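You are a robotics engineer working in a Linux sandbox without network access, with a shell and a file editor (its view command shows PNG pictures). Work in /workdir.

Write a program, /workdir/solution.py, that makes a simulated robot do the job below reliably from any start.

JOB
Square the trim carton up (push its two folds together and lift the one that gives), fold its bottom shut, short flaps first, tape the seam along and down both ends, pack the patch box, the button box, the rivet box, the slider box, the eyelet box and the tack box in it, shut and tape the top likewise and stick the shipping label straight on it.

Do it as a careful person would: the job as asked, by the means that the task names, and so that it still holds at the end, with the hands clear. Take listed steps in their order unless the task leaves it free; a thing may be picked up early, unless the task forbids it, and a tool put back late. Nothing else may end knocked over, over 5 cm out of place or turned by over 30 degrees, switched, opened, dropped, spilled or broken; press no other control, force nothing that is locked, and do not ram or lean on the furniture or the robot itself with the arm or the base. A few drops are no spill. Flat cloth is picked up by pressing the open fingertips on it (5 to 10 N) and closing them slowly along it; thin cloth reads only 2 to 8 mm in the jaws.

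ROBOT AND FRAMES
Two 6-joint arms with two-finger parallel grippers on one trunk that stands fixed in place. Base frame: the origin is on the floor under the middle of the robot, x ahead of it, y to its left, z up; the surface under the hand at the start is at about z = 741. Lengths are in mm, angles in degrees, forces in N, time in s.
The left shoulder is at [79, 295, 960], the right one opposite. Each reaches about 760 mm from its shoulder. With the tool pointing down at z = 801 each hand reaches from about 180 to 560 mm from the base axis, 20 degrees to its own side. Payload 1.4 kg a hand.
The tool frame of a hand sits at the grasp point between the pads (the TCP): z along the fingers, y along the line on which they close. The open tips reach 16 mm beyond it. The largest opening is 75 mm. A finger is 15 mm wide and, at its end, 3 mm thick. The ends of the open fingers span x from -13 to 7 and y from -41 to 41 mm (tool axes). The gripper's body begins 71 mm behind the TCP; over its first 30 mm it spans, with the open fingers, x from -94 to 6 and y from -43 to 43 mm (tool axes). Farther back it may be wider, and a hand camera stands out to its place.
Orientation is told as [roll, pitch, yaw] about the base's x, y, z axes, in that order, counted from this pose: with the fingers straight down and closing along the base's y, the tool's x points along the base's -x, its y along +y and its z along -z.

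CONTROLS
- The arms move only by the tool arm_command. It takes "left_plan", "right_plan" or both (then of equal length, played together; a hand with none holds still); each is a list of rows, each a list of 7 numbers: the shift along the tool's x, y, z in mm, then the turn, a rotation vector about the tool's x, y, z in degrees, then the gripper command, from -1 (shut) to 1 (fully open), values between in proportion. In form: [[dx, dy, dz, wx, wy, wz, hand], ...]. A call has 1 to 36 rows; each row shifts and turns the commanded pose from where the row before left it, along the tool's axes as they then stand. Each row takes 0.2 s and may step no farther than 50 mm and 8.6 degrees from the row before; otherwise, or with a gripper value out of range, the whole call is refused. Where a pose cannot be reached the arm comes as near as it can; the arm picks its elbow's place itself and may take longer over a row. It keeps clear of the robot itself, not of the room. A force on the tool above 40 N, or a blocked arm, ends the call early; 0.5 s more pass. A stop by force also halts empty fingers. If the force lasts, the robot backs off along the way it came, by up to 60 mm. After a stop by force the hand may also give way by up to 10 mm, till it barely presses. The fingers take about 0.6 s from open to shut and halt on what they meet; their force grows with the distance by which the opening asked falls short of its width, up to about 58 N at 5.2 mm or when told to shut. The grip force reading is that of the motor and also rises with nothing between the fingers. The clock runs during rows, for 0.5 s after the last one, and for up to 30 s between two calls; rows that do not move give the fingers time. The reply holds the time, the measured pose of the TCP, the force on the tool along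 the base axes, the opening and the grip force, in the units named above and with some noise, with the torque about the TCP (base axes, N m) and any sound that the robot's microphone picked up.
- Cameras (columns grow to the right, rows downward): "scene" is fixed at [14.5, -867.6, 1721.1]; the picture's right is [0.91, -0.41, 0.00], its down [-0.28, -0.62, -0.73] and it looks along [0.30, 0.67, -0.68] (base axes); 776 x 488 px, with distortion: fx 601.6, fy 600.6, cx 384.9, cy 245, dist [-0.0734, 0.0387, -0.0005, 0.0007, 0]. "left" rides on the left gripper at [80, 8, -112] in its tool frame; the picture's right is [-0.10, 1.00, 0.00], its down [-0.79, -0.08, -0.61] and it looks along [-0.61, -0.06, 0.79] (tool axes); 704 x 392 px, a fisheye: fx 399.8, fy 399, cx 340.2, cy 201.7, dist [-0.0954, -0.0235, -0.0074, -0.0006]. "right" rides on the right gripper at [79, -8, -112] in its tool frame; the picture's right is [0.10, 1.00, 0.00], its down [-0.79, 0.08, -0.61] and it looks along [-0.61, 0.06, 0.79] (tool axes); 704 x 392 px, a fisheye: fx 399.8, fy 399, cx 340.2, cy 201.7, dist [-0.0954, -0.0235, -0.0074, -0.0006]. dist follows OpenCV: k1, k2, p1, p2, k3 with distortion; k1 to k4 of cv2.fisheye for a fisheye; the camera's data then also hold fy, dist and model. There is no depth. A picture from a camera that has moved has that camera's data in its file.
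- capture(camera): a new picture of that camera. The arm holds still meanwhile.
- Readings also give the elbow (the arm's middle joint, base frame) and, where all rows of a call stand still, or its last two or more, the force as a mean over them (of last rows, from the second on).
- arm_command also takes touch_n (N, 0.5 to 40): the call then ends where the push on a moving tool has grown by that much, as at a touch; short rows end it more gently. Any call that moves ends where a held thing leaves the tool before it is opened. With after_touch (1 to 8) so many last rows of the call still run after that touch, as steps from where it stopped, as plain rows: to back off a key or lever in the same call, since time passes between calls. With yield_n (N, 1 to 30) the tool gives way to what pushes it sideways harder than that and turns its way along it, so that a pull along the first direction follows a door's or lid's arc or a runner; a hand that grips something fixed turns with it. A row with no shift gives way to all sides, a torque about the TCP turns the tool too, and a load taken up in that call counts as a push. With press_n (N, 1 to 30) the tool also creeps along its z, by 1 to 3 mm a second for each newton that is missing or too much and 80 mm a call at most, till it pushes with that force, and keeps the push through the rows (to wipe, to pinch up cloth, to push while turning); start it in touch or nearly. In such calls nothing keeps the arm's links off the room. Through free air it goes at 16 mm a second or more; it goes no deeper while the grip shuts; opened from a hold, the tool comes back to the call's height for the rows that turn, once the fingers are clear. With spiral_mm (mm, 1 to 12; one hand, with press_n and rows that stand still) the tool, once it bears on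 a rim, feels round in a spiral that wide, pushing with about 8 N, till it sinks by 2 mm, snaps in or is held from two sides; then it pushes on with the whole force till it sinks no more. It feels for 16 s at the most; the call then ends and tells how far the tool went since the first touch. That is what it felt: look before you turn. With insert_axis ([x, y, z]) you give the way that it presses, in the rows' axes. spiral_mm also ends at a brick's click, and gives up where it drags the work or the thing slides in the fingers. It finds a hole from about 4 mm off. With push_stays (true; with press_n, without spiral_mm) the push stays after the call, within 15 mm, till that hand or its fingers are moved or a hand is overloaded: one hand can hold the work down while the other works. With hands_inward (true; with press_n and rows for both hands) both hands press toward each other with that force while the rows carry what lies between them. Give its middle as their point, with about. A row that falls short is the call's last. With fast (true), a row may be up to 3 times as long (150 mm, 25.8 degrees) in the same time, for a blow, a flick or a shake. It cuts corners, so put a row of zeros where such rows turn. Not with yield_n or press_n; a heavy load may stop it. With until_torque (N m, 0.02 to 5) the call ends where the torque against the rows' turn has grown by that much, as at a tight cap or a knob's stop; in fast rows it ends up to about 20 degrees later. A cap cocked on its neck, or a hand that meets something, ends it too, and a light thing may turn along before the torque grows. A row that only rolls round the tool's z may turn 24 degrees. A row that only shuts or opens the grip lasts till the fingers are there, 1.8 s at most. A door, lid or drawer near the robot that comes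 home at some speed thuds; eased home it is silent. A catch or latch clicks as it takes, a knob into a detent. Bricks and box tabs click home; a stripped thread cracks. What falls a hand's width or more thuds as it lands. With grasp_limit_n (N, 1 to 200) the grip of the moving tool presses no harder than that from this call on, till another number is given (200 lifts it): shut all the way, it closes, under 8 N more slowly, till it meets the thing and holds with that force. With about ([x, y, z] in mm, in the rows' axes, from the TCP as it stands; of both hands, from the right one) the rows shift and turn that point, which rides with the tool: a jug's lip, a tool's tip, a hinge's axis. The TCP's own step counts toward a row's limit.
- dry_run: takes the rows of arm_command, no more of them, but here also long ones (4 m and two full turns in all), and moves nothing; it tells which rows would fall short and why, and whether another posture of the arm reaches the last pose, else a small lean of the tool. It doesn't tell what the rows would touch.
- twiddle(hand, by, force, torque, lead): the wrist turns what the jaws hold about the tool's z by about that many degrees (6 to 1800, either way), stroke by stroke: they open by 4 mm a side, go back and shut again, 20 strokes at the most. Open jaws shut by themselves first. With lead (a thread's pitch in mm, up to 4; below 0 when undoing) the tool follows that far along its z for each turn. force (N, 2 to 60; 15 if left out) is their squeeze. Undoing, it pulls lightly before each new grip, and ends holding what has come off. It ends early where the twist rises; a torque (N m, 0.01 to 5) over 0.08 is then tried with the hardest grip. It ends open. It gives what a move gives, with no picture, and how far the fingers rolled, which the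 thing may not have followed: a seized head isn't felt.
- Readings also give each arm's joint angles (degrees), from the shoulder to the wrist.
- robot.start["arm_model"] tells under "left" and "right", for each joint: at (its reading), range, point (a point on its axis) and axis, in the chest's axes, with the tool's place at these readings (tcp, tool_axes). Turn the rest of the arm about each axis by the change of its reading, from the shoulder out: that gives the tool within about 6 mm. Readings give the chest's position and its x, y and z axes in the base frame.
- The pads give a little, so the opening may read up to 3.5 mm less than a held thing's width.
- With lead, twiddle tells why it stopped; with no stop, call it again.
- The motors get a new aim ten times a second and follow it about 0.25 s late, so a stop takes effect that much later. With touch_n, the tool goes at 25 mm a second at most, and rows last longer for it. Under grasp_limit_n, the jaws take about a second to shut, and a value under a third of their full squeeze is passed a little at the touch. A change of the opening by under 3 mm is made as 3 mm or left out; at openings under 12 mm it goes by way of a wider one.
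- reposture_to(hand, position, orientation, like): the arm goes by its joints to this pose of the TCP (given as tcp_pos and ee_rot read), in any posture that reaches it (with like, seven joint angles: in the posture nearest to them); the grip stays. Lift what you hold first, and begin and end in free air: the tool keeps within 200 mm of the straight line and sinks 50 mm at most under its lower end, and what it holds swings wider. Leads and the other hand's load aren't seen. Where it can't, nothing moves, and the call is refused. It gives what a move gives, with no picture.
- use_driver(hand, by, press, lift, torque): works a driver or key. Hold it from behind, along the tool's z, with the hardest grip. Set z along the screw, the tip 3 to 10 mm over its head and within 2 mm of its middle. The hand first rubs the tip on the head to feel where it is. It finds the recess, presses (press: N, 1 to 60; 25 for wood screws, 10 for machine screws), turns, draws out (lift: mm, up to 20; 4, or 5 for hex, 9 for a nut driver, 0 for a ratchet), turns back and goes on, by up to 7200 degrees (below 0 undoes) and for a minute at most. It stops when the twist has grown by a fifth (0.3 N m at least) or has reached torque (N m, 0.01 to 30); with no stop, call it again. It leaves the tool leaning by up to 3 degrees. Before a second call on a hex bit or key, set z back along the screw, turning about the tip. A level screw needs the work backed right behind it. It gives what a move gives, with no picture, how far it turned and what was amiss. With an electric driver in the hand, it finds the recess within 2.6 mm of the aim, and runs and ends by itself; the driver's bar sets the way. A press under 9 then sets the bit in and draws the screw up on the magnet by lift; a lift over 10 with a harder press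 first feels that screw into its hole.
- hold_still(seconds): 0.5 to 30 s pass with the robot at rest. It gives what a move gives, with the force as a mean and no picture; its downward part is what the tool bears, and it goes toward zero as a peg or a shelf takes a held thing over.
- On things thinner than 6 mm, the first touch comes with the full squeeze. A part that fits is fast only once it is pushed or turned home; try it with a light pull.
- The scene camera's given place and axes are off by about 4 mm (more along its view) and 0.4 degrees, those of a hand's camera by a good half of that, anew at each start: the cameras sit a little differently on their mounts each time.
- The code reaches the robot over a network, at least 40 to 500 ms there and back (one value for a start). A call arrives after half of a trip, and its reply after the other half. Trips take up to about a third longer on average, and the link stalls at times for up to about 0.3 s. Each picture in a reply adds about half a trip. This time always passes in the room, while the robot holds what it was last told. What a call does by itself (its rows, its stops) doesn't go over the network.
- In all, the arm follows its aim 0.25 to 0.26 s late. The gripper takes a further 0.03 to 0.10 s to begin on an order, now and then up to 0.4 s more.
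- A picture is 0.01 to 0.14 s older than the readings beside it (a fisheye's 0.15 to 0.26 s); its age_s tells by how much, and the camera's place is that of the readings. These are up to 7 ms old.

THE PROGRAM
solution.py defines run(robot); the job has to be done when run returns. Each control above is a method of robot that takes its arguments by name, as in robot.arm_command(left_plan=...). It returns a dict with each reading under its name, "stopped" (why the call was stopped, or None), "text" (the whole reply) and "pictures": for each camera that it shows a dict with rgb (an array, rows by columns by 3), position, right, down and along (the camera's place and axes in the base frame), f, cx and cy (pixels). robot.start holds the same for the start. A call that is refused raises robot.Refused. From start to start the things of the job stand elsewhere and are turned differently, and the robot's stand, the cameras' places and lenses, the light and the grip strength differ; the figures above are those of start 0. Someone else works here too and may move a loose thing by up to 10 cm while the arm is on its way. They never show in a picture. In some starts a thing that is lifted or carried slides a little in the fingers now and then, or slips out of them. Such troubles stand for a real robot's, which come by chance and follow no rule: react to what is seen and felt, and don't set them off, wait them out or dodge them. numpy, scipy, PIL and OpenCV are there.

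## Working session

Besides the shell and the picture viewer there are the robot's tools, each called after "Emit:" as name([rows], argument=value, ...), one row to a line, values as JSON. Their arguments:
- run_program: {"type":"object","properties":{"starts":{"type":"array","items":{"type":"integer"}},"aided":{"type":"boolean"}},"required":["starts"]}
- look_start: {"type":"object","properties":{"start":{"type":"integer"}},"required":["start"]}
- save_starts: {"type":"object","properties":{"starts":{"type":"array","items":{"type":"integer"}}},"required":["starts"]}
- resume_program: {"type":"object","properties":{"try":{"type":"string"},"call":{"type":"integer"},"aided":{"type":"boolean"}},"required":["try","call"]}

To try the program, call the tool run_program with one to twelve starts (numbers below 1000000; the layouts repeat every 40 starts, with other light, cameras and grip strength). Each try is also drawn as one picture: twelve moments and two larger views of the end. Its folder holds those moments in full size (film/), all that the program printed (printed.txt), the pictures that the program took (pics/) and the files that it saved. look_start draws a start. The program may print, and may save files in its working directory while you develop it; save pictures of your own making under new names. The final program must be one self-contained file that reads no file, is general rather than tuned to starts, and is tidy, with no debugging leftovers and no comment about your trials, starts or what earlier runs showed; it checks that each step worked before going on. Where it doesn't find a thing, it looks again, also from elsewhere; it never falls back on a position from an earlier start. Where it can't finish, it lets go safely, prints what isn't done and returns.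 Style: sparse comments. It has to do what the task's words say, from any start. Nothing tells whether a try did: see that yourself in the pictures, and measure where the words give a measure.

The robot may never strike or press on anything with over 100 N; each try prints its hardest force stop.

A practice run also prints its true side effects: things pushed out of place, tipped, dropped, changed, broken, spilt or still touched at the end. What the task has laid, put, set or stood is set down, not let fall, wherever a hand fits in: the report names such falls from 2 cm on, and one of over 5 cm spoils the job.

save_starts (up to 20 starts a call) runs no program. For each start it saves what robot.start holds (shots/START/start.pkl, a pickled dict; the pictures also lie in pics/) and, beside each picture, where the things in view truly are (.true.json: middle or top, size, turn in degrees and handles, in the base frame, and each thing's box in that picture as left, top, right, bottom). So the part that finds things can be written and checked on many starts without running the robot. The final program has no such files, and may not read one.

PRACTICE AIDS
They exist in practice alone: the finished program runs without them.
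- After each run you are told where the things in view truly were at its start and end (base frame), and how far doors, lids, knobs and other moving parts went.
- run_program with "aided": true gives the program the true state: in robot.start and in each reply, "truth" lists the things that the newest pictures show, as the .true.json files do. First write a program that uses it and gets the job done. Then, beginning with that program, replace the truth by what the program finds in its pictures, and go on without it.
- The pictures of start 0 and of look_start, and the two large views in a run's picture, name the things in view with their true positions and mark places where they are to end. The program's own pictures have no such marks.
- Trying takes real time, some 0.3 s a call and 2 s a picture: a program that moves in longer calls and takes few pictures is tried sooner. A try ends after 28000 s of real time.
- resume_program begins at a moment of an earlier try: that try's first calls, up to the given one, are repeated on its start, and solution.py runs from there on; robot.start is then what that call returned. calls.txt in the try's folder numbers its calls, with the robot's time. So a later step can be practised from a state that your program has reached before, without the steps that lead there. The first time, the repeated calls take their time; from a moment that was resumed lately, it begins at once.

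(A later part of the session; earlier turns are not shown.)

```bash
cd /workdir && cat src/g_tape.py src/h_boxes.py src/i_label.py src/z_run.py
```

```text
    # ------------------------------------------------------------ the tape gun

    def look_for_gun(self):
        self.gun = self.look_for("right", "tape gun", find_gun)
        self.arms.room["gun"] = gun_blocks(*self.gun)

    def gun_room(self, flip, *guns):
        with self.arms.supposing(opening(60), "gun", "table"):
            return min(self.arms.ease("right", approach(gun_grip(gun, flip), 90, 40)) for gun in guns)

    def take_gun(self, flip):
        arms, guess = self.arms, self.gun
        arms.travel(right=back(gun_grip(guess, flip), 90), grip=opening(60), still=2)
        gun = fit_gun([arms.picture("right")], guess)
        if gun is None or norm(gun[0] - guess[0]) > 25:
            raise Lost("the tape gun has been moved")
        self.gun, pose = gun, gun_grip(gun, flip)
        del arms.room["gun"]
        arms.reach("right", back(pose, 35), 2, 20)
        arms.reach("right", pose, 2)
        if not 18 < arms.jaws("right", SHUT, grasp_limit_n=200) < 25:
            raise Lost("the tape gun is not in the fingers")
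        self.gun_home, self.gun_held = self.gun_home or gun, in_hand(pose, *gun)
        arms.holds["right"], arms.load["right"] = arms.width("right"), gun_spheres(self.gun_held)
        arms.weight["right"] = 4.4, self.gun_held[0] + self.gun_held[1] @ V(45, 15, 0)
        arms.go(right=raised(pose, 40), step=15)
        note("gun w %.1f" % arms.width("right"), self, cams=("right",))

    def put_gun(self, gun):
        arms = self.arms
        pose = holding(self.gun_held, *gun)
        arms.travel(right=raised(pose, 40), speed=0.7)
        arms.go(right=raised(pose, 3), step=12)
        arms.release("right")
        arms.go(right=pose, rows=4)
        arms.jaws("right", opening(60))
        arms.go(right=[back(pose, 90)] * 3)
        self.gun = fit_gun([arms.picture("right")], gun)
        if self.gun is None:
            raise Lost("the tape gun does not lie where it was put")
        arms.room["gun"] = gun_blocks(*self.gun)

    def regrip_spot(self):
        spots = itertools.product(range(270, 391, 20), range(-680, -419, 20), range(15, 76, 10))
        for x, y, yaw in sorted(spots, key=lambda spot: abs(spot[0] - 330) + abs(spot[1] + 530 - self.aside) / 2 + abs(spot[2] - 45)):
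            gun = V(x, y, GUN_HEIGHT) + rz(yaw) @ EX * 35, rz(yaw)
            corners, feeder = footprint(gun_blocks(*gun)), self.arms.room["feeder"]
            if (self.table.holds(corners) and corners[:, 1].max() < self.aside - 280
                    and min(distance(corners, feeder), distance(footprint(feeder), gun_blocks(*gun))) > 22
                    and min(self.gun_room(flip, gun) for flip in (1, -1)) > 8):
                return gun
        raise Failed("there is no room to regrip the tape gun")

    def move_gun(self, goal):
        for _ in range(5):
            try:
                if self.gun_home and norm(self.gun[0] - goal[0]) < 20 and self.gun[1][:, 0] @ goal[1][:, 0] > cos(10):
                    return
                self.take_gun(max((1, -1), key=lambda flip: min(self.gun_room(flip, self.gun, goal), 8)))
                self.put_gun(goal)
            except Lost as e:
                note("lost: %s" % e)
                self.look_for_gun()
        raise Failed("the tape gun cannot be moved")

    def ready_gun(self):
        """Lays the gun down turned, so that it can be taken in the grip for taping."""
        self.move_gun(self.regrip_spot())

    def return_gun(self):
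        self.move_gun(self.gun_home)

    def hold_flaps(self, plan):
        arms = self.arms
        arms.travel(left=plan.astride(50, 72, 85), grip=opening(72))
        self.carton.flaps[[0, 2]] = 90
        del arms.room["carton"]
        arms.go(left=[plan.astride(50, gap, up, 0, force) for up, gap, force in ((50, 72, 2), (35, 62, 12), (18, 52, 15), (0, 48, 17))], step=10)
        self.expect(self.carton)

    def run_tape(self, plan):
        """Up the far end, along the seam and down the near end, where tilting the gun back cuts the tape."""
        arms = self.arms
        arms.travel(right=plan.gun(-140, 35, -3), speed=0.7, still=2)
        note("over the seam", self, roller=plan.roller, cams=SIDES)
        arms.go(right=[plan.gun(-175, 25, -3), plan.gun(-175, -50, -3)], step=15)
        plan.roll((-155, -56, -3), (-138, -56, -3, 2), (-136, -56, -3, 5), level=True)
        plan.roll((-136, -42, -3, 5, 1), (-136, -27, -3, 5, 1), (-136, -12, -2, 5, 1), (-136, -6, -1, 1.5, 1), (-135, 10, 1, 1, 0), (-122, 13, 3, 1, -2),
                  (-110, 12, 4, 1, -7), (-80, 12, 6, 1, -8), (-48, 12, 7, 1, -10))
        arms.go(left=[plan.astride(60, 48, 12), plan.astride(50, 0, 20, 52), plan.beside(0, 12), plan.beside(16)], step=12)
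        plan.roll((-10, 12, 9, 1, -8), (30, 12, 15, 1, -7), (65, 12, 24, 1, -7), (92, 12, 33, 1, -6), (108, 12, 40, 0, -5), (124, 10, 47, 0, -2))
        plan.roll((136, -4, 51), (136, -22, 52), (134, -22, 52, -2), (134, -24, 52, -5, -1), level=True)
        plan.roll((134, -36, 51, -6, -2), (134, -49, 50, -6, -2), (134, -62, 47, -6, -2))
        for lean in range(42, 17, -4):
            if plan.cut:
                break
            plan.roll((134, -62, lean, -4, -1))
        plan.roll((134, -62, lean), (155, -62, lean), (170, -40, lean))
        arms.go(left=plan.beside(0, 60))
        arms.travel(left=ASIDE)
        arms.go(right=[plan.gun(*row) for row in ((170, 0, 25), (160, 70, 25), (160, 120, 15))], step=15)

    def tape(self):
        arms, plan = self.arms, None
        for _ in range(4):
            try:
                if self.gun_room(-1, self.gun) < 4:
                    self.ready_gun()
                rest = self.gun
                self.take_gun(-1)
                plan = Taping(arms, self.carton, self.gun_held)
                self.hold_flaps(plan)
                self.run_tape(plan)
                self.put_gun(rest)
            except Lost as e:
                note("lost: %s" % e)
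                self.look_for_gun()
            if self.watch().flaps[[0, 2]].min() > 80 and plan and plan.cut:
                return
        raise Failed("the tape does not hold the flaps")

    # ------------------------------------------------------------ the boxes

    def packing_grip(self, box):
        return self.arms.easiest("left", [(how, approach(box_grip(box, *how))) for how in ((1, 1, 0, 0, -10), (1, -1, 0, 0, -10))])

    def look_for_box(self, name):
        self.mind_boxes(name)
        self.boxes[name] = self.look_for("left", name, lambda views: find_box(views, name))
        self.mind_boxes()

    def pick(self, s, name, how):
        """Picks a box up; returns its pose in the hand."""
        arms, guess = self.arms, self.boxes[name]
        self.mind_boxes()
        self.park(OTHER[s])
        arms.travel(grip=OPEN, still=2, **{s: back(box_grip(guess, *how), 85)})
        box = self.boxes[name] = fit_box([arms.picture(s)], name, guess)
        if norm(box[0] - guess[0]) > 12 or norm(rotvec(box[1] @ guess[1].T)) > 10:
            raise Lost("the %s has been moved" % name)
        self.mind_boxes(name)
        pose = box_grip(box, *how)
        arms.reach(s, back(pose, 30), 3, 20)
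        fit_box([arms.picture(s)], name, box)
        arms.reach(s, pose)
        arms.jaws(s, SHUT, grasp_limit_n=14)
        width = arms.jaws(s, SHUT)
        if not -5 < width - 2 * box[2][how[0]] < 3 + abs(how[3]) / 3:
            raise Lost("the %s is not in the fingers" % name)
        centre, R = in_hand(arms.pose(s), box[0], box[1])
        held, arms.holds[s] = (centre * V(1, 0, 1), R), width - abs(how[3]) / 3
        arms.load[s] = np.array([[*held[0] + R @ ((box[2] - 14) * V(i, j, -1)), 16] for i in (1, -1) for j in (1, -1)])
        arms.go(step=20, **{s: raised(arms.cmd[s], 50)})
        note("picked %s %s w %.1f %.1f" % (name, how, width, arms.width(s)))
        return held

    def plan_shift(self, name, keep_free):
        """The hand, grip and goal that move a box to a free spot, best to one from which it can be packed; or None."""
        arms, box = self.arms, self.boxes[name]
        self.mind_boxes(name)
        others = np.array([b[0][:2] for b in arms.room["boxes"]] + [(0, 0)])
        grips = [(axis, flip, lean, twist) for twist in (0, 15, -15, 30, -30) for lean in (0, 15, 25, 35, 42, 50)
                 for axis in (1, 0) for flip in (1, -1) if axis or not twist or BOXES[name][0] < 60]
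        grips.sort(key=lambda how: 2 * (how[0] == 0 and BOXES[name][0] > 60) + (how[2] > 45))
        grid = [V(x, y) for x in range(270, 641, 20) for y in range(100, 561, 20)]
        grid = [p for p in grid if self.table.holds(p + V((1, 1), (1, -1), (-1, 1), (-1, -1)) * 38) and norm(p - box[0][:2]) > 30
                and distance([V(*p, TABLE + 15)], arms.room["carton"] + arms.room["leaflet"]) > 50]

        def merit(spot):
            return min(np.linalg.norm(others - spot, axis=1).min(), 100) - abs(norm(spot - V(60, 300)) - 370) / 6 - abs(spot[1] - 380) / 20

        for s in SIDES:
            spots = sorted((p for p in grid if (not keep_free(p) if s == "left" else norm(p - V(60, -300)) < 660)), key=merit)[:-40:-2]
            for how in grips:
                if arms.ease(s, approach(box_grip(box, *how)), 5) < 6:
                    continue
                for spot in spots:
                    goals = [box_at(name, *spot, yaw) for yaw in range(0, 360, 15)]
                    rooms = [arms.ease(s, approach(box_grip(goal, *how), 70), 7) for goal in goals]
                    ranked = [(min(room, max(self.packing_grip(goal)[0], 7.5)), k) for k, (room, goal) in enumerate(zip(rooms, goals)) if room > 8]
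                    if ranked:
                        note("shift %s %s %s from %s to %s room %.0f" % (name, s, how, box[0][:2], spot, max(ranked)[0]))
                        return s, how, goals[max(ranked)[1]]
        return None

    def shift_one(self, names, keep_free):
        """Moves the first of these boxes that can be moved; tells whether there was one."""
        for name in names:
            with self.arms.supposing(OPEN):
                plan = self.plan_shift(name, keep_free)
            if plan:
                try:
                    self.set_down(plan[0], name, self.pick(plan[0], name, plan[1]), plan[2])
                except Lost as e:
                    note("lost: %s" % e)
                    self.look_for_box(name)
                return True
        return False

    def neighbours(self, names):
        return [other for other, box in self.boxes.items() if other not in names
                and min(norm(box[0] - self.boxes[name][0]) for name in names) < 150]

    def set_down(self, s, name, held, goal):
        arms = self.arms
        pose = holding(held, *goal[:2])
        arms.travel(**{s: raised(pose, 50)})
        arms.reach(s, raised(pose, -2), step=20)
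        arms.release(s)
        arms.jaws(s, OPEN)
        arms.go(**{s: [back(arms.cmd[s], 70)] * 3})
        self.boxes[name] = fit_box([arms.picture(s)], name, goal)
        self.mind_boxes()

    def clear_work_area(self, must=True):
        for _ in range(14):
            names = sorted((name for name, box in self.boxes.items() if in_work_area(box[0])), key=lambda name: self.boxes[name][0][0])
            if not names or not self.shift_one(names + self.neighbours(names) * must, in_work_area):
                break
        self.mind_boxes()

    def make_room(self):
        self.clear_work_area(must=False)
        self.centre_flat_carton()
        self.clear_work_area()

    def pack(self, name):
        arms, carton = self.arms, self.carton
        for _ in range(4):
            self.mind_boxes(name)
            with arms.supposing(OPEN):
                room, how = self.packing_grip(self.boxes[name])
            if room > 6 or not self.shift_one([name] + self.neighbours([name]), lambda spot: spot[1] < 250):
                break
        if room <= 6:
            raise Failed("the %s cannot be reached" % name)
        held = self.pick("left", name, how)
        side, height, roll = SLOTS[name]
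        half, out = BOXES[name] / 2, np.sign(side)
        floor = V(*carton.centre[:2], TABLE + 4)

        def over_slot(up):
            tilt, R = turn(carton.seam, roll * out), carton.R
            R = R @ rz(180) if holding(held, floor, R)[1][:, 0] @ carton.seam < 0 else R
            return holding(held, floor + EZ * (height + up) + carton.across * side + tilt @ (carton.across * out * half[1] + EZ * half[2]), tilt @ R)

        way = [(floor + EZ * z - carton.seam * (10 + 100 * tip) + carton.across * 6,
                axes(-EZ - (carton.seam + carton.across * 0.6) * tip, carton.seam)) for z, tip in ((240, 0.25), (160, 0), (85 + height * 0.9, 0))]
        arms.travel(left=way[0])
        arms.go(left=way[1:], step=25)
        arms.reach("left", over_slot(40), 3, tolerance=2)
        arms.reach("left", over_slot(-1))
        arms.release("left")
        arms.jaws("left", opening(2 * half[1] + 7))
        arms.reach("left", back(over_slot(0), 28))
        arms.go(left=way[:0:-1], step=25)
        note("packed", self, cams=("left",))
        arms.go(left=way[0])
        del self.boxes[name]

    def pack_all(self):
        self.slide(V(392, 35), -15)
        for name in BOXES:
            for _ in range(4):
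                try:
                    self.pack(name)
                    break
                except Lost as e:
                    note("lost: %s" % e)
                    self.look_for_box(name)
        self.watch()

    # ------------------------------------------------------------ the label

    def take_label(self):
        """Peels the label off the feeder; returns how far the fingers are turned from its short side."""
        arms = self.arms

        def way(side):
            return [label_grip(self.label, side, 25, off, up) for off, up in ((45, 10), (25, 0), (0, 0), (6, 14), (30, 50))]

        arms.room["feeder"] = [feeder_block(self.label, 0)]
        arms.jaws("right", opening(28))
        side = arms.easiest("right", [(side, way(side)) for side in (0, 10, 20, -10, 30)], 14)[1]
        arms.travel(right=way(side)[0], still=2)
        self.label = fit_label([arms.picture("right")], self.label) or self.label
        arms.reach("right", way(side)[1], 3)
        arms.reach("right", way(side)[2], 2)
        for grip in (opening(16), opening(10), opening(4)):
            arms.jaws("right", grip)
        arms.jaws("right", SHUT, grasp_limit_n=200)
        arms.go(right=way(side)[3:], step=6)
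        arms.room["feeder"] = [feeder_block(self.label)]
        note("label taken, side %d" % side, self, cams=("right",))
        return side

    def stick_label(self):
        """The right hand lays the label across a long flap; the left holds it down, then presses it on all over."""
        self.swing_round((420, 0), -15)
        arms, carton = self.arms, self.carton
        spot = carton.top() + carton.across * 40, np.column_stack([-carton.seam, -carton.across, EZ])

        def finger(u, v, up, force=0):
            at = (label[0] + label[1] @ V(u, v, 0) - carton.top()) @ carton.R
            pose, tip = fingertips_astride(carton, at[0], 0, up, -at[1])
            return arms.bend("left", pose, -EZ * force, tip)

        side, label = self.take_label(), spot
        arms.travel(right=label_grip(spot, side, 35, -6, 50))
        arms.reach("right", label_grip(spot, side, 35, -6, 28), 3)
        arms.go(right=[label_grip(spot, side, 35, -5, 14), arms.bend("right", label_grip(spot, side, 35, -2, 3), -EZ * 3, TIP)], step=4)
        arms.travel(left=back(finger(-9, 0, 0), 75), grip=SHUT, still=2)
        label = fit_label([arms.picture("left")], spot) or spot
        arms.reach("left", finger(-9, 0, 14), 2)
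        arms.go(left=[finger(-9, 0, 0, 7)] * 3, step=4)
        note("label held", self, cams=("right",))
        arms.go(right=(*label_grip(spot, side, 35, -2, 6), opening(6)), rows=4)
        arms.go(right=[label_grip(spot, side, 35, off, up) for off, up in ((12, 7), (30, 10))], step=4)
        arms.go(right=label_grip(spot, side, 35, 60, 60), left=finger(-9, 0, 14), step=12)
        for v in (0, 15, 30, -15, -30):
            arms.go(left=[finger(u, v, *how) for u in (-13, 0, 13) for how in ((12,), (0, 6), (0, 6), (12,))], step=9)
        arms.go(left=[back(finger(0, 0, 12), 70)] * 3)
        fit_label([arms.picture("left")], spot)
        self.watch()


def steps(job):
    return (("look the table over", job.survey), ("make room for the carton", job.make_room),
            ("square the carton up", job.square_up), ("stand it bottom up", job.stand_on_its_top),
            ("get the tape gun ready", job.ready_gun), ("fold the short bottom flaps", job.fold_short_flaps),
            ("fold the long bottom flaps", job.fold_long_flaps), ("tape the bottom", job.tape), ("turn the carton over", job.turn_over),
            ("pack the boxes", job.pack_all), ("fold the short top flaps", job.fold_short_flaps),
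            ("fold the long top flaps", job.fold_long_flaps), ("tape the top", job.tape), ("put the tape gun back", job.return_gun),
            ("stick the label on", job.stick_label))
```

```bash
cd /workdir && cat devlib.py mk.py t1.py t3.py tmp/lib.py
```

```text
# ======== dev only
import json, pickle, base64, traceback, time as _time
np.set_printoptions(suppress=True, linewidth=200, precision=1)
_LOG = open("log.txt", "w")
_print = print
def print(*a):
    _print(*a, file=_LOG, flush=True)
def I(v):
    return ",".join("%d" % round(x) for x in np.ravel(v))
KNOWN = ("taken","stopped","text","pictures","truth","time_s","chest position","chest axes")
REC = None
def freeze(job):
    a = job.arms
    d = {k: (type(v).__name__, dict(vars(v))) if type(v).__name__ in ("Carton", "Table") else ("", v) for k, v in vars(job).items() if k != "arms"}
    return base64.b64encode(pickle.dumps((d, a.error, a.weight, a.load, a.room, a.slack, a.holds))).decode()
def thaw(job, text):
    a = job.arms; fixed = {k: a.room[k] for k in ("fixed", "table")}
    d, a.error, a.weight, a.load, a.room, a.slack, *more = pickle.loads(base64.b64decode(text)); a.holds.update(*more); a.room.update(fixed)
    for k, (cls, v) in d.items():
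        if cls: o = object.__new__(globals()[cls]); o.__dict__.update(v); v = o
        setattr(job, k, v)
class Rec:
    def __init__(self, r):
        global REC; REC = self
        self._r, self.n, self.job = r, RESUME["n"] if RESUME else 0, None
        self.start, self.Refused = r.start, r.Refused
        self.mock = hasattr(type(r), "mock"); self.heard = []
        self.f = open("state.txt", "w"); self.cur = {t["name"]: t for t in r.start.get("truth", [])}; self.truth = dict(self.cur)
        if RESUME: self.start.update({k: v for k, v in RESUME["last"].items() if k not in r.start})
        self.start.setdefault("arm_model", MODEL); self.start.setdefault("chest position", [0, 0, 960])
    def write(self, out={}, stopped=(), step=None):
        a = self.job.arms
        cmd = {s: [a.sent[s][0].tolist(), a.sent[s][1].tolist()] for s in SIDES}
        for s in stopped: cmd[s] = [out[s + "_tcp_pos"], rpy(*out[s + "_ee_rot"]).tolist()]
        last = {k: v for k, v in {**a.last, **out}.items() if k.startswith(SIDES) or k == "time_s"}
        if not self.mock: self.f.write(json.dumps({"n": self.n, "step": step, "cmd": cmd, "grip": a.grip, "last": last, "job": freeze(self.job)}) + "\n"); self.f.flush()
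    def __getattr__(self, name):
        def call(**kw):
            out = getattr(self._r, name)(**kw); self.n += 1
            if name == "capture": self.cur = {t["name"]: t for t in out.get("truth", [])}; self.truth.update(self.cur)
            if out.get("stopped"): print("  STOP #%d" % self.n, out["stopped"][:150])
            for k in out:
                if "out of reach" in k: print("  SHORT #%d" % self.n, k[:5], str(out[k])[:200])
                if k not in KNOWN and not k.startswith("stop") and not k.startswith(SIDES) and not str(out[k]).replace("rip", "").strip(", ") == "": print("  KEY #%d" % self.n, k, str(out[k])[:200])
            self.write(out, [s for s in SIDES if out.get("stopped") and s + "_plan" in kw])
            return out
        return call
def mkjob(robot):
    r = Rec(robot); job = r.job = Job(r); a = job.arms
    if r.mock: robot.a, robot.rec = a, r
    if RESUME:
        a.sent = {s: (np.array(v[0]), np.array(v[1])) for s, v in RESUME["cmd"].items()}; a.grip = RESUME["grip"]
        if "job" in RESUME: thaw(job, RESUME["job"])
        else: a.error, a.weight, a.load, _ = pickle.loads(base64.b64decode(RESUME["mem"]))["_arms"]
        a.correct(a.error)
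    return job
def play(job, first, last=99):
    for k, (what, step) in enumerate(steps(job)):
        if first <= k <= last:
            t = _time.time()
            try: step()
            except Exception as e:
                if REC.mock: raise
                print("FAILED #%d" % REC.n, repr(e), ">".join("%s:%d" % (f.name, f.lineno) for f in traceback.extract_tb(e.__traceback__)[1:])); job.arms.picture("scene"); return False
            REC.write(step=k)
            print("== %d %s: call %d, t=%.0f (real %.0f)" % (k, what, REC.n, job.arms.last["time_s"], _time.time() - t))
    return True
_picture = Arms.picture
def picture(self, camera):
    cam = _picture(self, camera); cam.truth, cam.n = dict(REC.cur), REC.n; return cam
Arms.picture = picture
def keep(kind, views, *args):
    if REC.mock: return
    vs = [{**vars(v), "rgb": cv2.imencode(".png", v.rgb)[1]} for v in views]
    args = [("Carton", vars(x)) if isinstance(x, Carton) else x for x in args]
    pickle.dump((kind, [{k: x for k, x in v.items() if k in ("rgb","p","R","f","c","k","fish","h","w","side","joints","mount","robot","truth","n")} for v in vs], args), open("see_%03d_%s.pkl" % (REC.n, kind), "wb"))
def seen(views):
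    return {n: t for v in views for n, t in v.truth.items()}
def note(text, job=None, *frame, roller=None, cams=(), clamp=None):
    if job and not REC.mock:
        a = job.arms; C = job.carton
        if frame:
            pivot, right = frame
            for s in SIDES: pt = TIP if s == "left" or a.grip[s] < 0 else Squaring.PUSHER; P = a.point(s, pt) - pivot; F = a.force(s, pt); text += " | %s u%d h%d F %d,%d" % (s[0], P @ right, P[2], F @ right, F[2])
        if clamp:
            for s in SIDES: text += " | %s %s F %s" % (s[0], I(a.point(s, TIP)), I(a.force(s, TIP)))
        if roller is not None:
            text += " at %s F %s w %.1f" % (I((a.point("right", roller) - C.top()) @ C.R), I(a.force("right", roller) @ C.R), a.width("right")); G = a.pose("right")[1] @ job.gun_held[1]; text += " lean %.0f" % np.degrees(np.arctan2(-G[:, 0] @ C.seam, -G[2, 0]))
        for c in cams: keep("note", [a.picture(c)], text, C, job.gun_held)
        if SPY and not cams: a.picture("scene")
        if cams or SPY:
            K = true_carton(REC.cur, C); text += "  >" + (show(K) if K else "?")
            if text.startswith("packed"): text += "".join("\n     %s %s %s" % (n, I((V(*t["centre"]) - K.centre) @ K.R), t["tilt"]) for n, t in REC.cur.items() if n in BOXES and n not in job.boxes and K)
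    print("#%d" % REC.n, text)
SPY = False
def true_carton(T, like):
    """The true carton, labelled as near as possible to the carton 'like'."""
    names = ("front", "left", "back", "right")
    g = [v["now"] if "back" not in k else 180 - v["now"] for k, v in T.items() if k.endswith("wall") and k.startswith("trim")]
    g = g[0] if g else 90
    d = V(-cos(g), sin(g), 0) * 86.5
    L = {"front": -d, "back": d, "left": V(-121.5, 0, 0), "right": V(121.5, 0, 0)}
    d = V(cos(g), sin(g), 0) * 86.5; L["front"], L["back"] = -d, d
    A, B, W = [], [], []
    for n, t in T.items():
        k = n.split()
        if n == "trim carton": A.append(L["front"]); B.append(t["centre"])
        elif n.startswith("trim carton") and k[-1] == "wall": A.append(L[k[2]]); B.append(t["centre"])
        elif n.startswith("trim carton") and k[-1] == "flap":
            A.append(L[k[2]] + EZ * (50.5 if k[2] in ("front", "back") else 47) * (1 if k[3] == "top" else -1)); B.append(t["pivot"])
    if len(A) < 3: return None
    A, B = np.array(A, float), np.array(B, float)
    best = None
    for sx in (1, -1):
        A2 = A * V(sx, 1, 1)
        r, e = Rot.align_vectors(B - B.mean(0), A2 - A2.mean(0))
        if best is None or e < best[0] - 1 or (sx == HAND and e < best[0] + 1): best = (e, r.as_matrix(), A2, sx)
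    e, R, A2, sx = best
    c = B.mean(0) - R @ A2.mean(0)
    S = max((np.diag(s) for s in ((1, 1, 1), (-1, -1, 1), (1, -1, -1), (-1, 1, -1))), key=lambda S: np.trace(like.R.T @ R @ S))
    g = g if sx == 1 else 180 - g
    out = Carton(c, R @ S, g if S[2, 2] > 0 else 180 - g, like.flaps)
    for i, o in enumerate((-EY, EX, EY, -EX)):
        o = S @ o
        nm = "front" if o[1] < -.5 else "back" if o[1] > .5 else "right" if o[0] * sx > 0 else "left"
        for k, top in ((i, S[2, 2] > 0), (i + 4, S[2, 2] < 0)):
            t = T.get("trim carton %s %s flap" % (nm, "top" if top else "bottom"))
            if t: out.flaps[k] = t["now"]
    out.err = e
    return out
HAND = 1
def show(C):
    return "C %s yaw %.0f up %s sh %.0f fl %s|%s" % (I(C.centre), C.yaw, I(C.R[2] * 100), C.shear, I(C.flaps[:4]), I(C.flaps[4:]))

def level(C):
    up = np.argmax(np.abs(C.R[2])); axis = np.cross(C.R[:, up] * np.sign(C.R[2, up]), EZ)
    R = from_rotvec(np.degrees(axis)) @ C.R
    return Carton(C.centre, R, C.shear, C.flaps)
LAYOUT = dict(edge=[560,677,569,472,425,655,533,518,504,598,562,554,457,612,497,432,482,500,587,475], foot=[685,660,730,680,660,770,690,690,630,640,700,585,675,745,615,665,640,680,655,655],
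  label=[(613,-339),(567,-272),(538,-352),(643,-463),(528,-514),(582,-309),(523,-462),(516,-414),(450,-415),(571,-299),(529,-416),(449,-405),(498,-456),(558,-303),(450,-465),(540,-513),(483,-465),(671,-459),(516,-362),(580,-399)])
class TrueTable:
    def __init__(self, views):
        T = seen(views); keep("survey", views)
        k = int(np.argmin(np.linalg.norm(V(*LAYOUT["label"]) - T["shipping label"]["centre"][:2], axis=1)))
        self.edge = LAYOUT["edge"][k] - 12
        self.leaflet = [block((LAYOUT["foot"][k] + 100 + 28 * i, self.edge - 590, TABLE + 40 + 80 * i), (100, 220, 40)) for i in range(3)]
    def holds(self, P): return bool(P[:, 1].max() < self.edge and P[:, 0].min() > 235 and P[:, 1].min() > self.edge - 1330)
def true_fit_carton(views, guess):
    keep("carton", views, guess)
    C = guess if REC.mock else true_carton(seen(views), guess)
    if C is None: print("   carton not seen"); return guess
    if not REC.mock: print("   #%d" % REC.n, show(C), " off", I(C.centre - guess.centre), "%.0f" % (C.yaw - guess.yaw))
    return level(C)
def true_find_flat_carton(views):
    T = seen(views); t = T.get("trim carton") or {"centre": [415, -97, 743], "yaw": -113}; R = lying(t["yaw"] + 90)
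    C = Carton((0, 0, 0), R, 2).rested(V(*t["centre"]) - R[:, 0] * SHORT, R)
    return C if REC.mock else level(true_carton(T, C))
def true_find_label(views):
    t = seen(views)["shipping label"]; return V(*t["centre"]), rz(wrap(t["yaw"] + 90, 180) + 180)
def true_fit_label(views, guess):
    keep("label", views, guess); t = seen(views).get("shipping label")
    if REC.mock: return guess
    print("   label", t and [t[k] for k in ("centre", "yaw", "tilt")], t and I((t["centre"] - guess[0]) @ guess[1]))
    if not t or norm(t["centre"] - guess[0]) > 45: return None
    yaw = heading(guess[1][:, 0]); return V(*t["centre"][:2], guess[0][2]), rz(yaw + wrap(t["yaw"] + 90 - yaw, 180))
def true_find_gun(views, guess=None):
    T = seen(views); t = T.get("red tape gun")
    if t is None and guess: print("   gun not seen"); return guess
    if t is None and len(views) == 1: keep("search", views, "gun"); return None
    if t is None: t = {"yaw": -5, "handles": [[T["shipping label"]["centre"][0] * 0.6 + 70, max(-670, T["shipping label"]["centre"][1] - 200), 769]]}
    G = rz(t["yaw"]); out = V(*t["handles"][0]) + G @ V(65, 0, 0), G
    if not REC.mock: print("   gun", I(out[0]), t["yaw"], t.get("tilt"), guess and I(out[0] - guess[0]))
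    return out
def true_fit_gun(views, guess):
    keep("gun", views, guess); return guess if REC.mock else true_find_gun(views, guess)
def true_find_box(views, name):
    t = seen(views).get(name)
    if len(views) == 1 and hasattr(views[0], "rgb"): keep("search", views, name); print("   search", name, t and (t["centre"], t["tilt"]))
    return t and box_at(name, *t["centre"][:2], t["yaw"])
def true_fit_box(views, name, guess):
    keep("box", views, name, guess); t = seen(views).get(name)
    if REC.mock or not t: return guess
    yaw = heading(guess[1][:, 0]); out = box_at(name, *t["centre"][:2], yaw + wrap(t["yaw"] - yaw, 180))
    print("   %s off %s %.0f tilt %s" % (name, I(out[0] - guess[0]), wrap(t["yaw"] - yaw, 180), t["tilt"])); return out
if STUBS:
    Table = TrueTable; Table.__name__ = "Table"
    for _n in "fit_carton find_flat_carton find_label find_gun fit_gun find_box fit_box fit_label".split(): globals()[_n] = globals()["true_" + _n]
MODEL = {'left': {'at': [14.68, 11.43, 0.0, 97.04, 71.39, 90.0, 14.83], 'range': [[-148.0, 173.0], [-88.0, 118.0], [0.0, 0.0], [2.0, 175.0], [-88.0, 88.0], [2.0, 178.0], [-118.0, 118.0]], 'point': [[60.0, 300.0, -40.9], [79.3, 294.9, 0.0], [79.3, 294.9, 0.0], [130.0, 281.6, 258.8], [373.1, 217.9, 238.0], [411.5, 207.9, 164.1], [373.4, 217.9, 128.7]], 'axis': [[0.0, 0.0, -1.0], [0.2535, 0.9673, 0.0], [0.0, 0.0, 0.0], [0.2535, 0.9673, 0.0], [0.2535, 0.9673, 0.0], [0.9673, -0.2535, 0.0024], [-0.0023, 0.0007, 1.0]], 'slides': [False, False, False, False, False, False, False], 'tcp': [329.7, 217.7, -2.4], 'tool_axes': [[-1.0, -0.0025, -0.0023], [-0.0025, 1.0, -0.0007], [0.0023, -0.0007, -1.0]]}, 'right': {'at': [44.82, 18.21, 0.0, 88.3, 73.09, 90.15, 44.75], 'range': [[-148.0, 173.0], [-88.0, 118.0], [0.0, 0.0], [2.0, 175.0], [-88.0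, 88.0], [2.0, 178.0], [-118.0, 118.0]], 'point': [[60.0, -300.0, -40.9], [74.2, -285.9, 0.0], [74.2, -285.9, 0.0], [132.7, -227.7, 250.8], [311.4, -50.2, 238.7], [339.8, -22.0, 165.0], [312.0, -49.7, 129.4]], 'axis': [[0.0, 0.0, 1.0], [-0.7049, 0.7093, 0.0], [0.0, 0.0, 0.0], [-0.7049, 0.7093, 0.0], [-0.7049, 0.7093, 0.0], [-0.7093, -0.7049, -0.0071], [0.0069, 0.0031, -1.0]], 'slides': [False, False, False, False, False, False, False], 'tcp': [268.9, -49.3, -1.9], 'tool_axes': [[-1.0, -0.0012, -0.0069], [-0.0012, 1.0, 0.0031], [0.0069, 0.0031, -1.0]]}}
CAL = {7: {'left': [-0.17, -0.04, -0.04, 3.93, -2.53, 6.23, 18.86, 10.68, -0.77, -0.96, -2.91, -1.42, -0.02, -0.05, 0.01], 'right': [0.37, -0.13, 0.49, -2.89, 1.5, 2.14, -4.93, 2.52, 8.0, 0.22, -0.99, -1.1, -0.01, 0.21, 0.02]}, 0: {'left': [0.39, -0.18, 0.08, 1.65, 0.78, -1.22, 10.36, -0.88, 0.05, 1.8, 1.4, 0.62, 0.08, -0.03, -0.0], 'right': [-0.25, -0.31, 0.45, 2.87, -0.54, -3.35, 16.4, 1.17, 1.84, 3.49, -2.03, -3.09, 0.21, -0.13, 0.01]}, 3: {'left': [0.01, -0.2, 0.03, 1.8, -0.18, 1.53, 10.63, 1.57, 1.6, -0.51, -1.45, 3.03, 0.01, 0.17, 0.01], 'right': [0.01, 0.33, 0.35, 0.39, -0.08, 1.91, 8.74, -2.2, 8.93, 1.74, 0.23, -3.52, 0.07, 0.12, -0.01]}, 12: {'left': [-0.34, -0.18, -0.38, -5.17, -1.56, -2.31, -21.37, 1.66, 3.42, -0.27, 0.84, -2.52, 0.08, 0.22, -0.02], 'right': [0.46, -0.71, 1.07, 4.68, 1.31, 0.37, 25.62, 2.5, 4.3, -1.1, 0.17, 1.53, 0.07, -0.43, -0.0]}}
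def inspect(job, top=True):
    a, C = job.arms, job.carton
    for s, way in (("left", 1), ("right", -1)):
        at = C.top() + C.seam * way * 123 - EZ * 40; best = None
        for d, h, side, spin in itertools.product((140, 100, 60), (110, 170), (0, 60, -60, 120), (0, 40, -40, 80, -80, 120, -120)):
            q = a.gaze(s, at + C.seam * way * d + EZ * h + C.across * side, at, spin)
            if q is not None and a.kin[s].margin(q) > 5 and a.clearance({OTHER[s]: a.aim(OTHER[s]), s: q}, [s]) > 15: best = q; break
        if best is not None:
            a.travel(still=2, grip=OPEN, **{s: best}); keep("inspect", [a.picture(s)], C, way); a.travel(**{s: WATCH})
"""mk.py test.py [try call]: builds solution.py and runs it on the mock."""
import sys, json, os, glob, traceback, time
R = None
if len(sys.argv) > 2:
    d = glob.glob("/workdir/runs/%s*" % sys.argv[2])[0]
    key = ("step", int(sys.argv[3][1:])) if sys.argv[3][0] == "s" else ("n", int(sys.argv[3]))
    R = [x for x in map(json.loads, open(d + "/state.txt")) if x.get(key[0]) == key[1]][-1]
    R.pop("truth", None); print("resume", d.split("/")[-1], R["n"]); os.environ.setdefault("S", str(int(d.split("start")[-1]) % 20))
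src = "".join(open(f).read() for f in sorted(glob.glob("/workdir/src/*.py"))) + "\nRESUME = %r\nSTUBS = %r\n" % (R, not os.environ.get("SEE")) + open("devlib.py").read() + open(sys.argv[1]).read()
if not os.environ.get("DRY"): open("solution.py", "w").write(src)
if os.environ.get("NOMOCK"): compile(src, "s", "exec"); sys.exit()
os.makedirs("tmp/mock%s" % os.environ.get("S", ""), exist_ok=True); os.chdir("tmp/mock%s" % os.environ.get("S", ""))
open("built.py", "w").write(src)
M = {}
exec(compile(src, os.getcwd() + "/built.py", "exec"), M)
M["fit_errors"] = lambda kin, views: {s: M["np"].zeros(15) for s in M["SIDES"]}
if os.environ.get("SEE"): exec("Table = TrueTable\nfor _n in 'fit_carton find_flat_carton find_label find_gun fit_gun find_box fit_box fit_label'.split(): globals()[_n] = globals()['true_' + _n]", M)
ZONE = []
_bend = M["Arms"].bend
def bend(self, s, pose, force, point):
    out = _bend(self, s, pose, force, point); q = self.solve(s, *out[:2])
    if q is None or self.kin[s].margin(q) < 1.1: M["print"]("! #%d %s bent to a limit" % (M["REC"].n + 1, s))
    return pose
M["Arms"].bend = bend
import numpy as np, pickle
class Mock:
    mock = True
    class Refused(Exception): pass
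    def __init__(s):
        d = pickle.load(open("/workdir/shots/%s/start.pkl" % os.environ.get("S", "7"), "rb"))
        s.start = d; s.t = 0; s.held = {}
        s.kin = {h: M["Kin"](d["arm_model"][h], np.array(d["chest position"])) for h in M["SIDES"]}
        if R: d.update(R["last"])
        s.P = {h: (np.array(d[h + "_tcp_pos"], float), M["rpy"](*d[h + "_ee_rot"])) for h in M["SIDES"]}
        if R and R["cmd"]: s.P = {h: tuple(map(np.array, v)) for h, v in R["cmd"].items()}
        s.q = {h: s.kin[h].ik(*s.P[h], np.array(d[h + "_joint angles"])[M["Kin"].J])[0] for h in M["SIDES"]}
        s.m = dict(s.q)
        s.w = {h: d[h + "_grip_width"] for h in M["SIDES"]}
        d.update(s.reply())
    def reply(s):
        d = {"stopped": None, "time_s": s.t, "text": "", "heard": "snap" if getattr(s, "snap", 0) else ""}
        for h in M["SIDES"]:
            p, Rm = s.kin[h].chain(s.m[h])[:2]
            d.update({h + "_tcp_pos": p.tolist(), h + "_ee_rot": M["to_rpy"](Rm).tolist(), h + "_force": [0,0,0], h + "_finger_force": 0, h + "_torque": [0,0,0], h + "_grip_width": s.w[h], h + "_joint angles": np.insert(s.q[h], 2, 0).tolist()})
        return d
    def arm_command(s, left_plan=None, right_plan=None, **kw):
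        plans = {h: r for h, r in (("left", left_plan), ("right", right_plan)) if r}
        low = {}; a = s.a
        def note(k, v, lim):
            if v < lim: low[k] = min(low.get(k, 99), round(v))
        for i in range(len(left_plan or right_plan)):
            for h, rows in plans.items():
                r = rows[i]
                assert np.linalg.norm(r[:3]) <= 50 and np.linalg.norm(r[3:6]) <= 8.6, r
                p, Rm = s.P[h]
                s.P[h] = p + Rm @ r[:3], Rm @ M["from_rotvec"](r[3:6]); s.w[h] = max(round(37.5 * (r[6] + 1)), s.held.get(h, 0))
                if r[6] > -1: s.held[h] = 0
                elif "grasp_limit_n" in kw:
                    near = [b for b in s.rec.job.boxes.values() if np.linalg.norm(b[0] - p) < 35]
                    s.held[h] = 2 * near[0][2][np.abs(Rm[:, 1] @ near[0][1]).argmax()] if near else 21.8 if h == "right" else 2.5; s.w[h] = s.held[h]
                s.q[h] = s.kin[h].ik(*s.P[h], s.q[h])[0]
                s.m[h] = np.clip(s.m[h], s.q[h] - M["SLACK"], s.q[h] + M["SLACK"])
                note(h[0] + ":joint", s.kin[h].margin(s.q[h]), 5)
            B = {h: a.spheres(h, a.true(h, s.m[h]) + a.droop(h, s.q[h])) for h in M["SIDES"]}
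            def lab(h, k):
                n = len(B[h][0]); nl = len(a.load[h]); nf = n - 15 - nl - 17
                return "finger" if k < nf else "body" if k < nf + 12 else "wrist" if k < nf + 14 else "cam" if k < nf + 17 else "load" if k < n - 15 else "arm"
            for h in plans:
                P, r = B[h]
                ZONE.extend((s.rec.n, *x[:2], t) for x, t in zip(P[:-2], r) if x[2] - t < 790)
                for g, boxes in a.room.items():
                    for j, (c, Rb, half) in enumerate(boxes):
                        d = np.linalg.norm(np.maximum(np.abs((P[:-2] - c) @ Rb) - half, 0), axis=1) - r[:-2]
                        for k in np.where(d < 8)[0]:
                            if (lab(h, k) not in ("finger", "load") or g != "carton" or d[k] < -9 and lab(h, k) == "load") and (lab(h, k), g) not in (("load", "table"), ("finger", "table")): note("%s:%s-%s%d" % (h[0], lab(h, k), g, j), d[k], 8)
                note(h[0] + ":self", (M["cdist"](P[:-13], P[-6:]) - r[:-13, None] - r[-6:]).min(), 15)
            d = M["cdist"](B["left"][0], B["right"][0]) - B["left"][1][:, None] - B["right"][1]
            i, j = np.unravel_index(d.argmin(), d.shape); note(lab("left", i) + "/" + lab("right", j), d.min(), 18 if lab("left", i) + lab("right", j) != "fingerfinger" else 0)
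            for h, dd in zip(M["SIDES"], (d, d.T)): dd[len(dd) - 15 - len(a.load[h]):len(dd) - 15] = 999
            i, j = np.unravel_index(d.argmin(), d.shape); note("guard:" + lab("left", i) + "/" + lab("right", j), d.min(), 56 if lab("left", i) + lab("right", j) != "fingerfinger" else 3)
        if low: M["print"]("!", "#%d" % (s.rec.n + 1), " ".join("%s=%d" % kv for kv in low.items()))
        s.t += 0.2 * len(left_plan or right_plan) + 0.8
        f = sys._getframe(1); s.snap = False
        while f: s.snap |= f.f_code.co_name == "run_tape" and f.f_locals.get("lean", 99) < 39; f = f.f_back
        return s.reply()
    def hold_still(s, seconds): return s.reply()
    def capture(s, camera): return {"pictures": s.start["pictures"], "truth": [t for c in ("scene", "left", "right") for t in json.load(open("/workdir/shots/%s/pics/000_%s.true.json" % (os.environ.get("S", "7"), c)))["things"]]}
t0 = time.time()
try:
    m = Mock(); M["run"](m); print("mock ok, %.0f s (cpu %.0f)" % (m.t, time.time() - t0))
except Exception:
    print("after call", m.rec.n, "".join(l for l in traceback.format_exc().splitlines(True)[-19:] if "^^" not in l and "~~" not in l).replace(os.getcwd(), ""))
np.save("zone.npy", np.array(ZONE))
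print("".join(l for l in open("log.txt") if l.startswith(("!", "==")) or os.environ.get("V")))
def run(robot):
    job = mkjob(robot)
    if play(job, 0): inspect(job)
def run(robot):
    job = mkjob(robot); a = job.arms; a.holds["right"] = 21.8
    try:
        job.put_gun((V(354.7, -575.3, 769), rz(45)))
    except Lost as e:
        print(a.last["text"][-300:], a.last.get("heard"), a.pose("right")[0])
    for k in range(3):
        a.picture("right"); print(REC.cur.get("red tape gun")); a.last = REC.hold_still(seconds=1)
    a.travel(right=V(*SEARCH[1]), grip=OPEN, still=2); keep("note", [a.picture("right")]); print(REC.cur.get("red tape gun"))
    a.travel(right=V(*SEARCH[0]), grip=OPEN, still=2); keep("note", [a.picture("right")]); print(REC.cur.get("red tape gun"))
import glob,pickle,json,os,sys
src = "".join(open(f).read() for f in sorted(glob.glob("/workdir/src/*.py")))
exec(src)
np.set_printoptions(suppress=True, linewidth=200, precision=1)
def note(*a,**k): pass
def scene_cam(run, img=None):
    d=glob.glob('/workdir/runs/%s'%run)[0]; j=json.load(open(d+'/pics/000_scene.json'))
    j=j.get('camera',j); j['rgb']=cv2.imread(img or d+'/pics/000_scene.png')[...,::-1].copy(); return Cam(j)
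def edges_of(b):
    c,R,h=b; P=[c+R@(h*V(i,j,0)) for i,j in ((1,1),(1,-1),(-1,-1),(-1,1))]; return list(zip(P,P[1:]+P[:1]))
def draw(cam,img,segs,col=(0,255,255),sc=1):
    for a,b in segs:
        uv=(cam.project(np.linspace(a,b,12))+0.5)*sc-0.5; cv2.polylines(img,[np.round(uv*8).astype(np.int32)],False,col,1,cv2.LINE_AA,3)
    return img
def load(f):
    kind, vs, args = pickle.load(open(f,'rb')); out=[]
    for v in vs:
        c=object.__new__(Cam); c.__dict__.update(v); c.rgb=cv2.imdecode(v['rgb'],1); out.append(c)
    def un(x):
        if isinstance(x,tuple) and len(x)==2 and isinstance(x[0],str) and x[0]=='Carton':
            c=object.__new__(Carton); c.__dict__.update(x[1]); return c
        return x
    return kind,out,[un(x) for x in args]
def save(f,ims,cols=None,gamma=1):
    if not isinstance(ims,list): ims=[ims]
    cols=cols or len(ims)
    ims=[np.dstack([i]*3) if i.ndim==2 else i for i in ims]
    h=max(i.shape[0] for i in ims); w=max(i.shape[1] for i in ims)
    ims=[np.pad(i,((0,h-i.shape[0]+2),(0,w-i.shape[1]+2),(0,0))) for i in ims]
    while len(ims)%cols: ims.append(ims[0]*0)
    m=np.vstack([np.hstack(ims[k:k+cols]) for k in range(0,len(ims),cols)])[:,:,::-1]
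    cv2.imwrite(f,(255*(np.clip(m,0,255)/255.)**gamma).astype(np.uint8))
def I(v): return ",".join("%d" % round(x) for x in np.ravel(v))
def surveys():
    d={}
    for f in sorted(glob.glob('/workdir/runs/*/see_*survey.pkl')): d[int(f.split('/')[-2].split('start')[1])]=f
    return dict(sorted(d.items()))
def seen(views): return {n:t for v in views for n,t in v.truth.items()}
_d=open('/workdir/devlib.py').read()
exec(_d[_d.index('def true_carton'):_d.index('LAYOUT = ')])
def cartons(pat='*'):
    return sorted(glob.glob('/workdir/runs/%s/see_*_carton.pkl'%pat))
def name(f): return f.split('/')[-2].replace('_start',':')+':'+f.split('see_')[1][:3]
def path(n,kind):
    a,b,c=n.split(':'); return '/workdir/runs/%s_start%s/see_%s_%s.pkl'%(a,b,c,kind)
WB=pickle.load(open('/workdir/tmp/wb.pkl','rb')) if os.path.exists('/workdir/tmp/wb.pkl') else {}
_load=load
def load(f):
    k,vs,a=_load(f); st=int(f.split('/')[-2].split('start')[1])
    for v in vs:
        if not hasattr(v,'gain'): v.gain=WOOD/WB.get(st,WB[0])[getattr(v,'side','left')]
        if not hasattr(v,'robot'): v.robot=np.zeros((0,4))
    return k,vs,a
```

```bash
cd /workdir && cat tmp/ts.py tmp/tc.py tmp/v5.py; ls runs | tail -15; ls runs/081_start0 | head -30; ls runs/*/see_*_box.pkl | wc -l; du -sh runs; df -h . | tail -1
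```

```text
import lib
from lib import *
import time, multiprocessing as mp
cv2.setNumThreads(1)
_d=open('/workdir/devlib.py').read(); exec(_d[_d.index('LAYOUT = '):_d.index('class TrueTable')])
def one(sf):
    s,f=sf; _,vs,_=load(f); T=seen(vs); out=[]; N=[]
    lib.note=lambda *a: N.append(' '.join(str(np.round(x,1)) if not isinstance(x,str) else x for x in a).replace('support','').strip())
    def last(): return N.pop() if N else ''
    t0=time.time(); tb=Table(vs); out.append('%d: table near %d left %d (%d) right %d %.0s'%(s,tb.near,tb.left,LAYOUT['edge'][s%20],tb.right,time.time()-t0)); t0=time.time()
    W=sys.argv[1]
    if 'p' in W: find_leaflet(vs); out.append('  %s (%d)%.0s'%(last()+last(),LAYOUT['foot'][s%20],time.time()-t0)); t0=time.time()
    if 'c' in W:
        C=find_flat_carton(vs); K_=C and true_carton(T,C); out.append('  carton %s %s%.0s'%(C and 'at %s %.0f e %s %.1f'%(I(C.centre[:2]),C.yaw,I(C.centre-K_.centre),C.yaw-K_.yaw),last(),time.time()-t0)); t0=time.time()
    if 'l' in W:
        L=find_label(vs,tb); t=T['shipping label']; out.append('  label %s %s%.0s'%(L and 'e %s %.1f'%(I(L[0]-t['centre']),wrap(heading(L[1][:,0])-t['yaw']-90,180)),last(),time.time()-t0)); t0=time.time()
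    if 'g' in W:
        G=find_gun(vs,tb); t=T.get('red tape gun'); out.append('  gun %s %s%.0s'%(G and t and 'e %s %.1f'%(I(G[0]-t['handles'][0]-rz(t['yaw'])@EX*65),wrap(heading(G[1][:,0])-t['yaw'])),last(),time.time()-t0)); t0=time.time()
    if 'b' in W:
        o=''
        for n in BOXES:
            B=find_box(vs,n,tb,False); t=T.get(n); o+=' %s %s %s|'%(n[:3],B and t and '%s %.0f'%(I((B[0]-t['centre'])[:2]),wrap(heading(B[1][:,0])-t['yaw'],180)),last().replace('.','').replace('  ',' '))
        out.append(' '+o+'%.0s'%(time.time()-t0))
    return ' '.join(out[:-1])+'\n'+out[-1]
if __name__=='__main__':
    S=[x for x in surveys().items() if len(sys.argv)<3 or str(x[0]) in sys.argv[2].split(',')]
    print('\n'.join(mp.Pool(2).map(one,S,1)))
from lib import *
import time, multiprocessing as mp
cv2.setNumThreads(1)
def one(f):
    k,vs,(g,)=load(f); T=true_carton(seen(vs),g)
    if T is None: return name(f),None
    fo=() if g.end[2]<.5 else (0,2) if g.flaps[[0,2]].min()>30 else (1,3) if g.flaps[[1,3]].min()>30 else ()
    t=time.time(); C=fit_carton(vs,g,fo); t=time.time()-t
    if C is None: return name(f),'none'
    return name(f),dict(e=C.centre-T.centre,yaw=C.yaw-T.yaw,sh=C.shear-T.shear,fl=(C.flaps-T.flaps)[:4],sup=C.support,t=t,T=show(T),g=g.centre-T.centre,up=abs(T.end[2])>.5,C=vars(C))
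if __name__=='__main__':
    fs=[path(n,'carton') for n in sys.argv[1:]] if ':' in sys.argv[1] else cartons(sys.argv[1])[::int(sys.argv[2])]
    R=mp.Pool(2).map(one,fs,1); pickle.dump(R,open('tc.pkl','wb'))
    ok=[r for n,r in R if isinstance(r,dict)]
    for n,r in R:
        if not isinstance(r,dict): print(n,r); continue
        if ':' in sys.argv[1] or norm(r['e'][:2])>4 or abs(r['yaw'])>1.5 or abs(r['sh'])>4 or r['up'] and np.abs(r['fl']).max()>7: print(n,'e',I(r['e']),'yaw %.1f sh %.0f'%(r['yaw'],r['sh']),'fl',I(r['fl']),'sup',I(V(*r['sup'])*100),r['T'].split('|')[0],'g',I(r['g'][:2]))
    print(len(ok),'t %.1f'%np.mean([r['t'] for r in ok]),'pos',np.percentile([norm(r['e'][:2]) for r in ok],(50,90,99)),'yaw',np.percentile([abs(r['yaw']) for r in ok],(50,90,99)),'sup',I(np.percentile([r['sup'] for r in ok],(0,5,50),axis=0).T*100))
from lib import *
def overlay(v,shape,sc=1.3,crop=(slice(0,310),slice(60,650))):
    im=cv2.resize(v.rgb,None,fx=sc,fy=sc,interpolation=cv2.INTER_CUBIC)
    P,L,W=shape.probes(v); uv=(v.project(P)+.5)*sc-.5; e=evidence(v,1,((P-v.p)@v.R)[None],L)[0]
    for u,l,x,w in zip(uv,L,e,W):
        if abs(u).max()<3000 and (l<BINS or x*w<-.3): cv2.circle(im,np.round(u*8).astype(int).tolist(),9,(255,0,255) if l>=BINS else (0,255,255) if x>.12 else (255,0,0),-1,cv2.LINE_AA,3)
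    return im[int(crop[0].start*sc):int(crop[0].stop*sc),int(crop[1].start*sc):int(crop[1].stop*sc)]
if __name__=='__main__':
  ims=[]
  for n in sys.argv[1:]:
    k,vs,(g,*_)=load(path(n,'carton')); T=true_carton(seen(vs),g); C=fit_carton(vs,g,() if g.end[2]<.5 else (0,2) if g.flaps[[0,2]].min()>30 else (1,3) if g.flaps[[1,3]].min()>30 else ()); print(show(T),carton_shape(T).scores(vs),'\n',show(C),carton_shape(C).scores(vs))
    ims+=[overlay(v,carton_shape(C)) for v in vs]
  save('m.png',ims,2,0.8)
078_start3
079_start3
080_start18
081_start0
081_start1
081_start10
081_start13
081_start14
081_start2
081_start3
081_start4
081_start5
081_start6
081_start8
081_start9
calls.txt
film
film.png
log.txt
pics
printed.txt
see_030_survey.pkl
see_033_box.pkl
see_037_box.pkl
see_046_box.pkl
see_048_box.pkl
see_052_box.pkl
see_061_box.pkl
see_063_box.pkl
see_067_box.pkl
see_076_box.pkl
see_078_box.pkl
see_082_box.pkl
see_091_box.pkl
see_104_carton.pkl
see_124_carton.pkl
see_139_carton.pkl
see_147_carton.pkl
see_155_carton.pkl
see_157_gun.pkl
see_163_note.pkl
see_169_gun.pkl
see_200_carton.pkl
see_211_carton.pkl
see_234_carton.pkl
546
3.7G	runs
/dev/vda        252G  5.3G   76G   7% /
```

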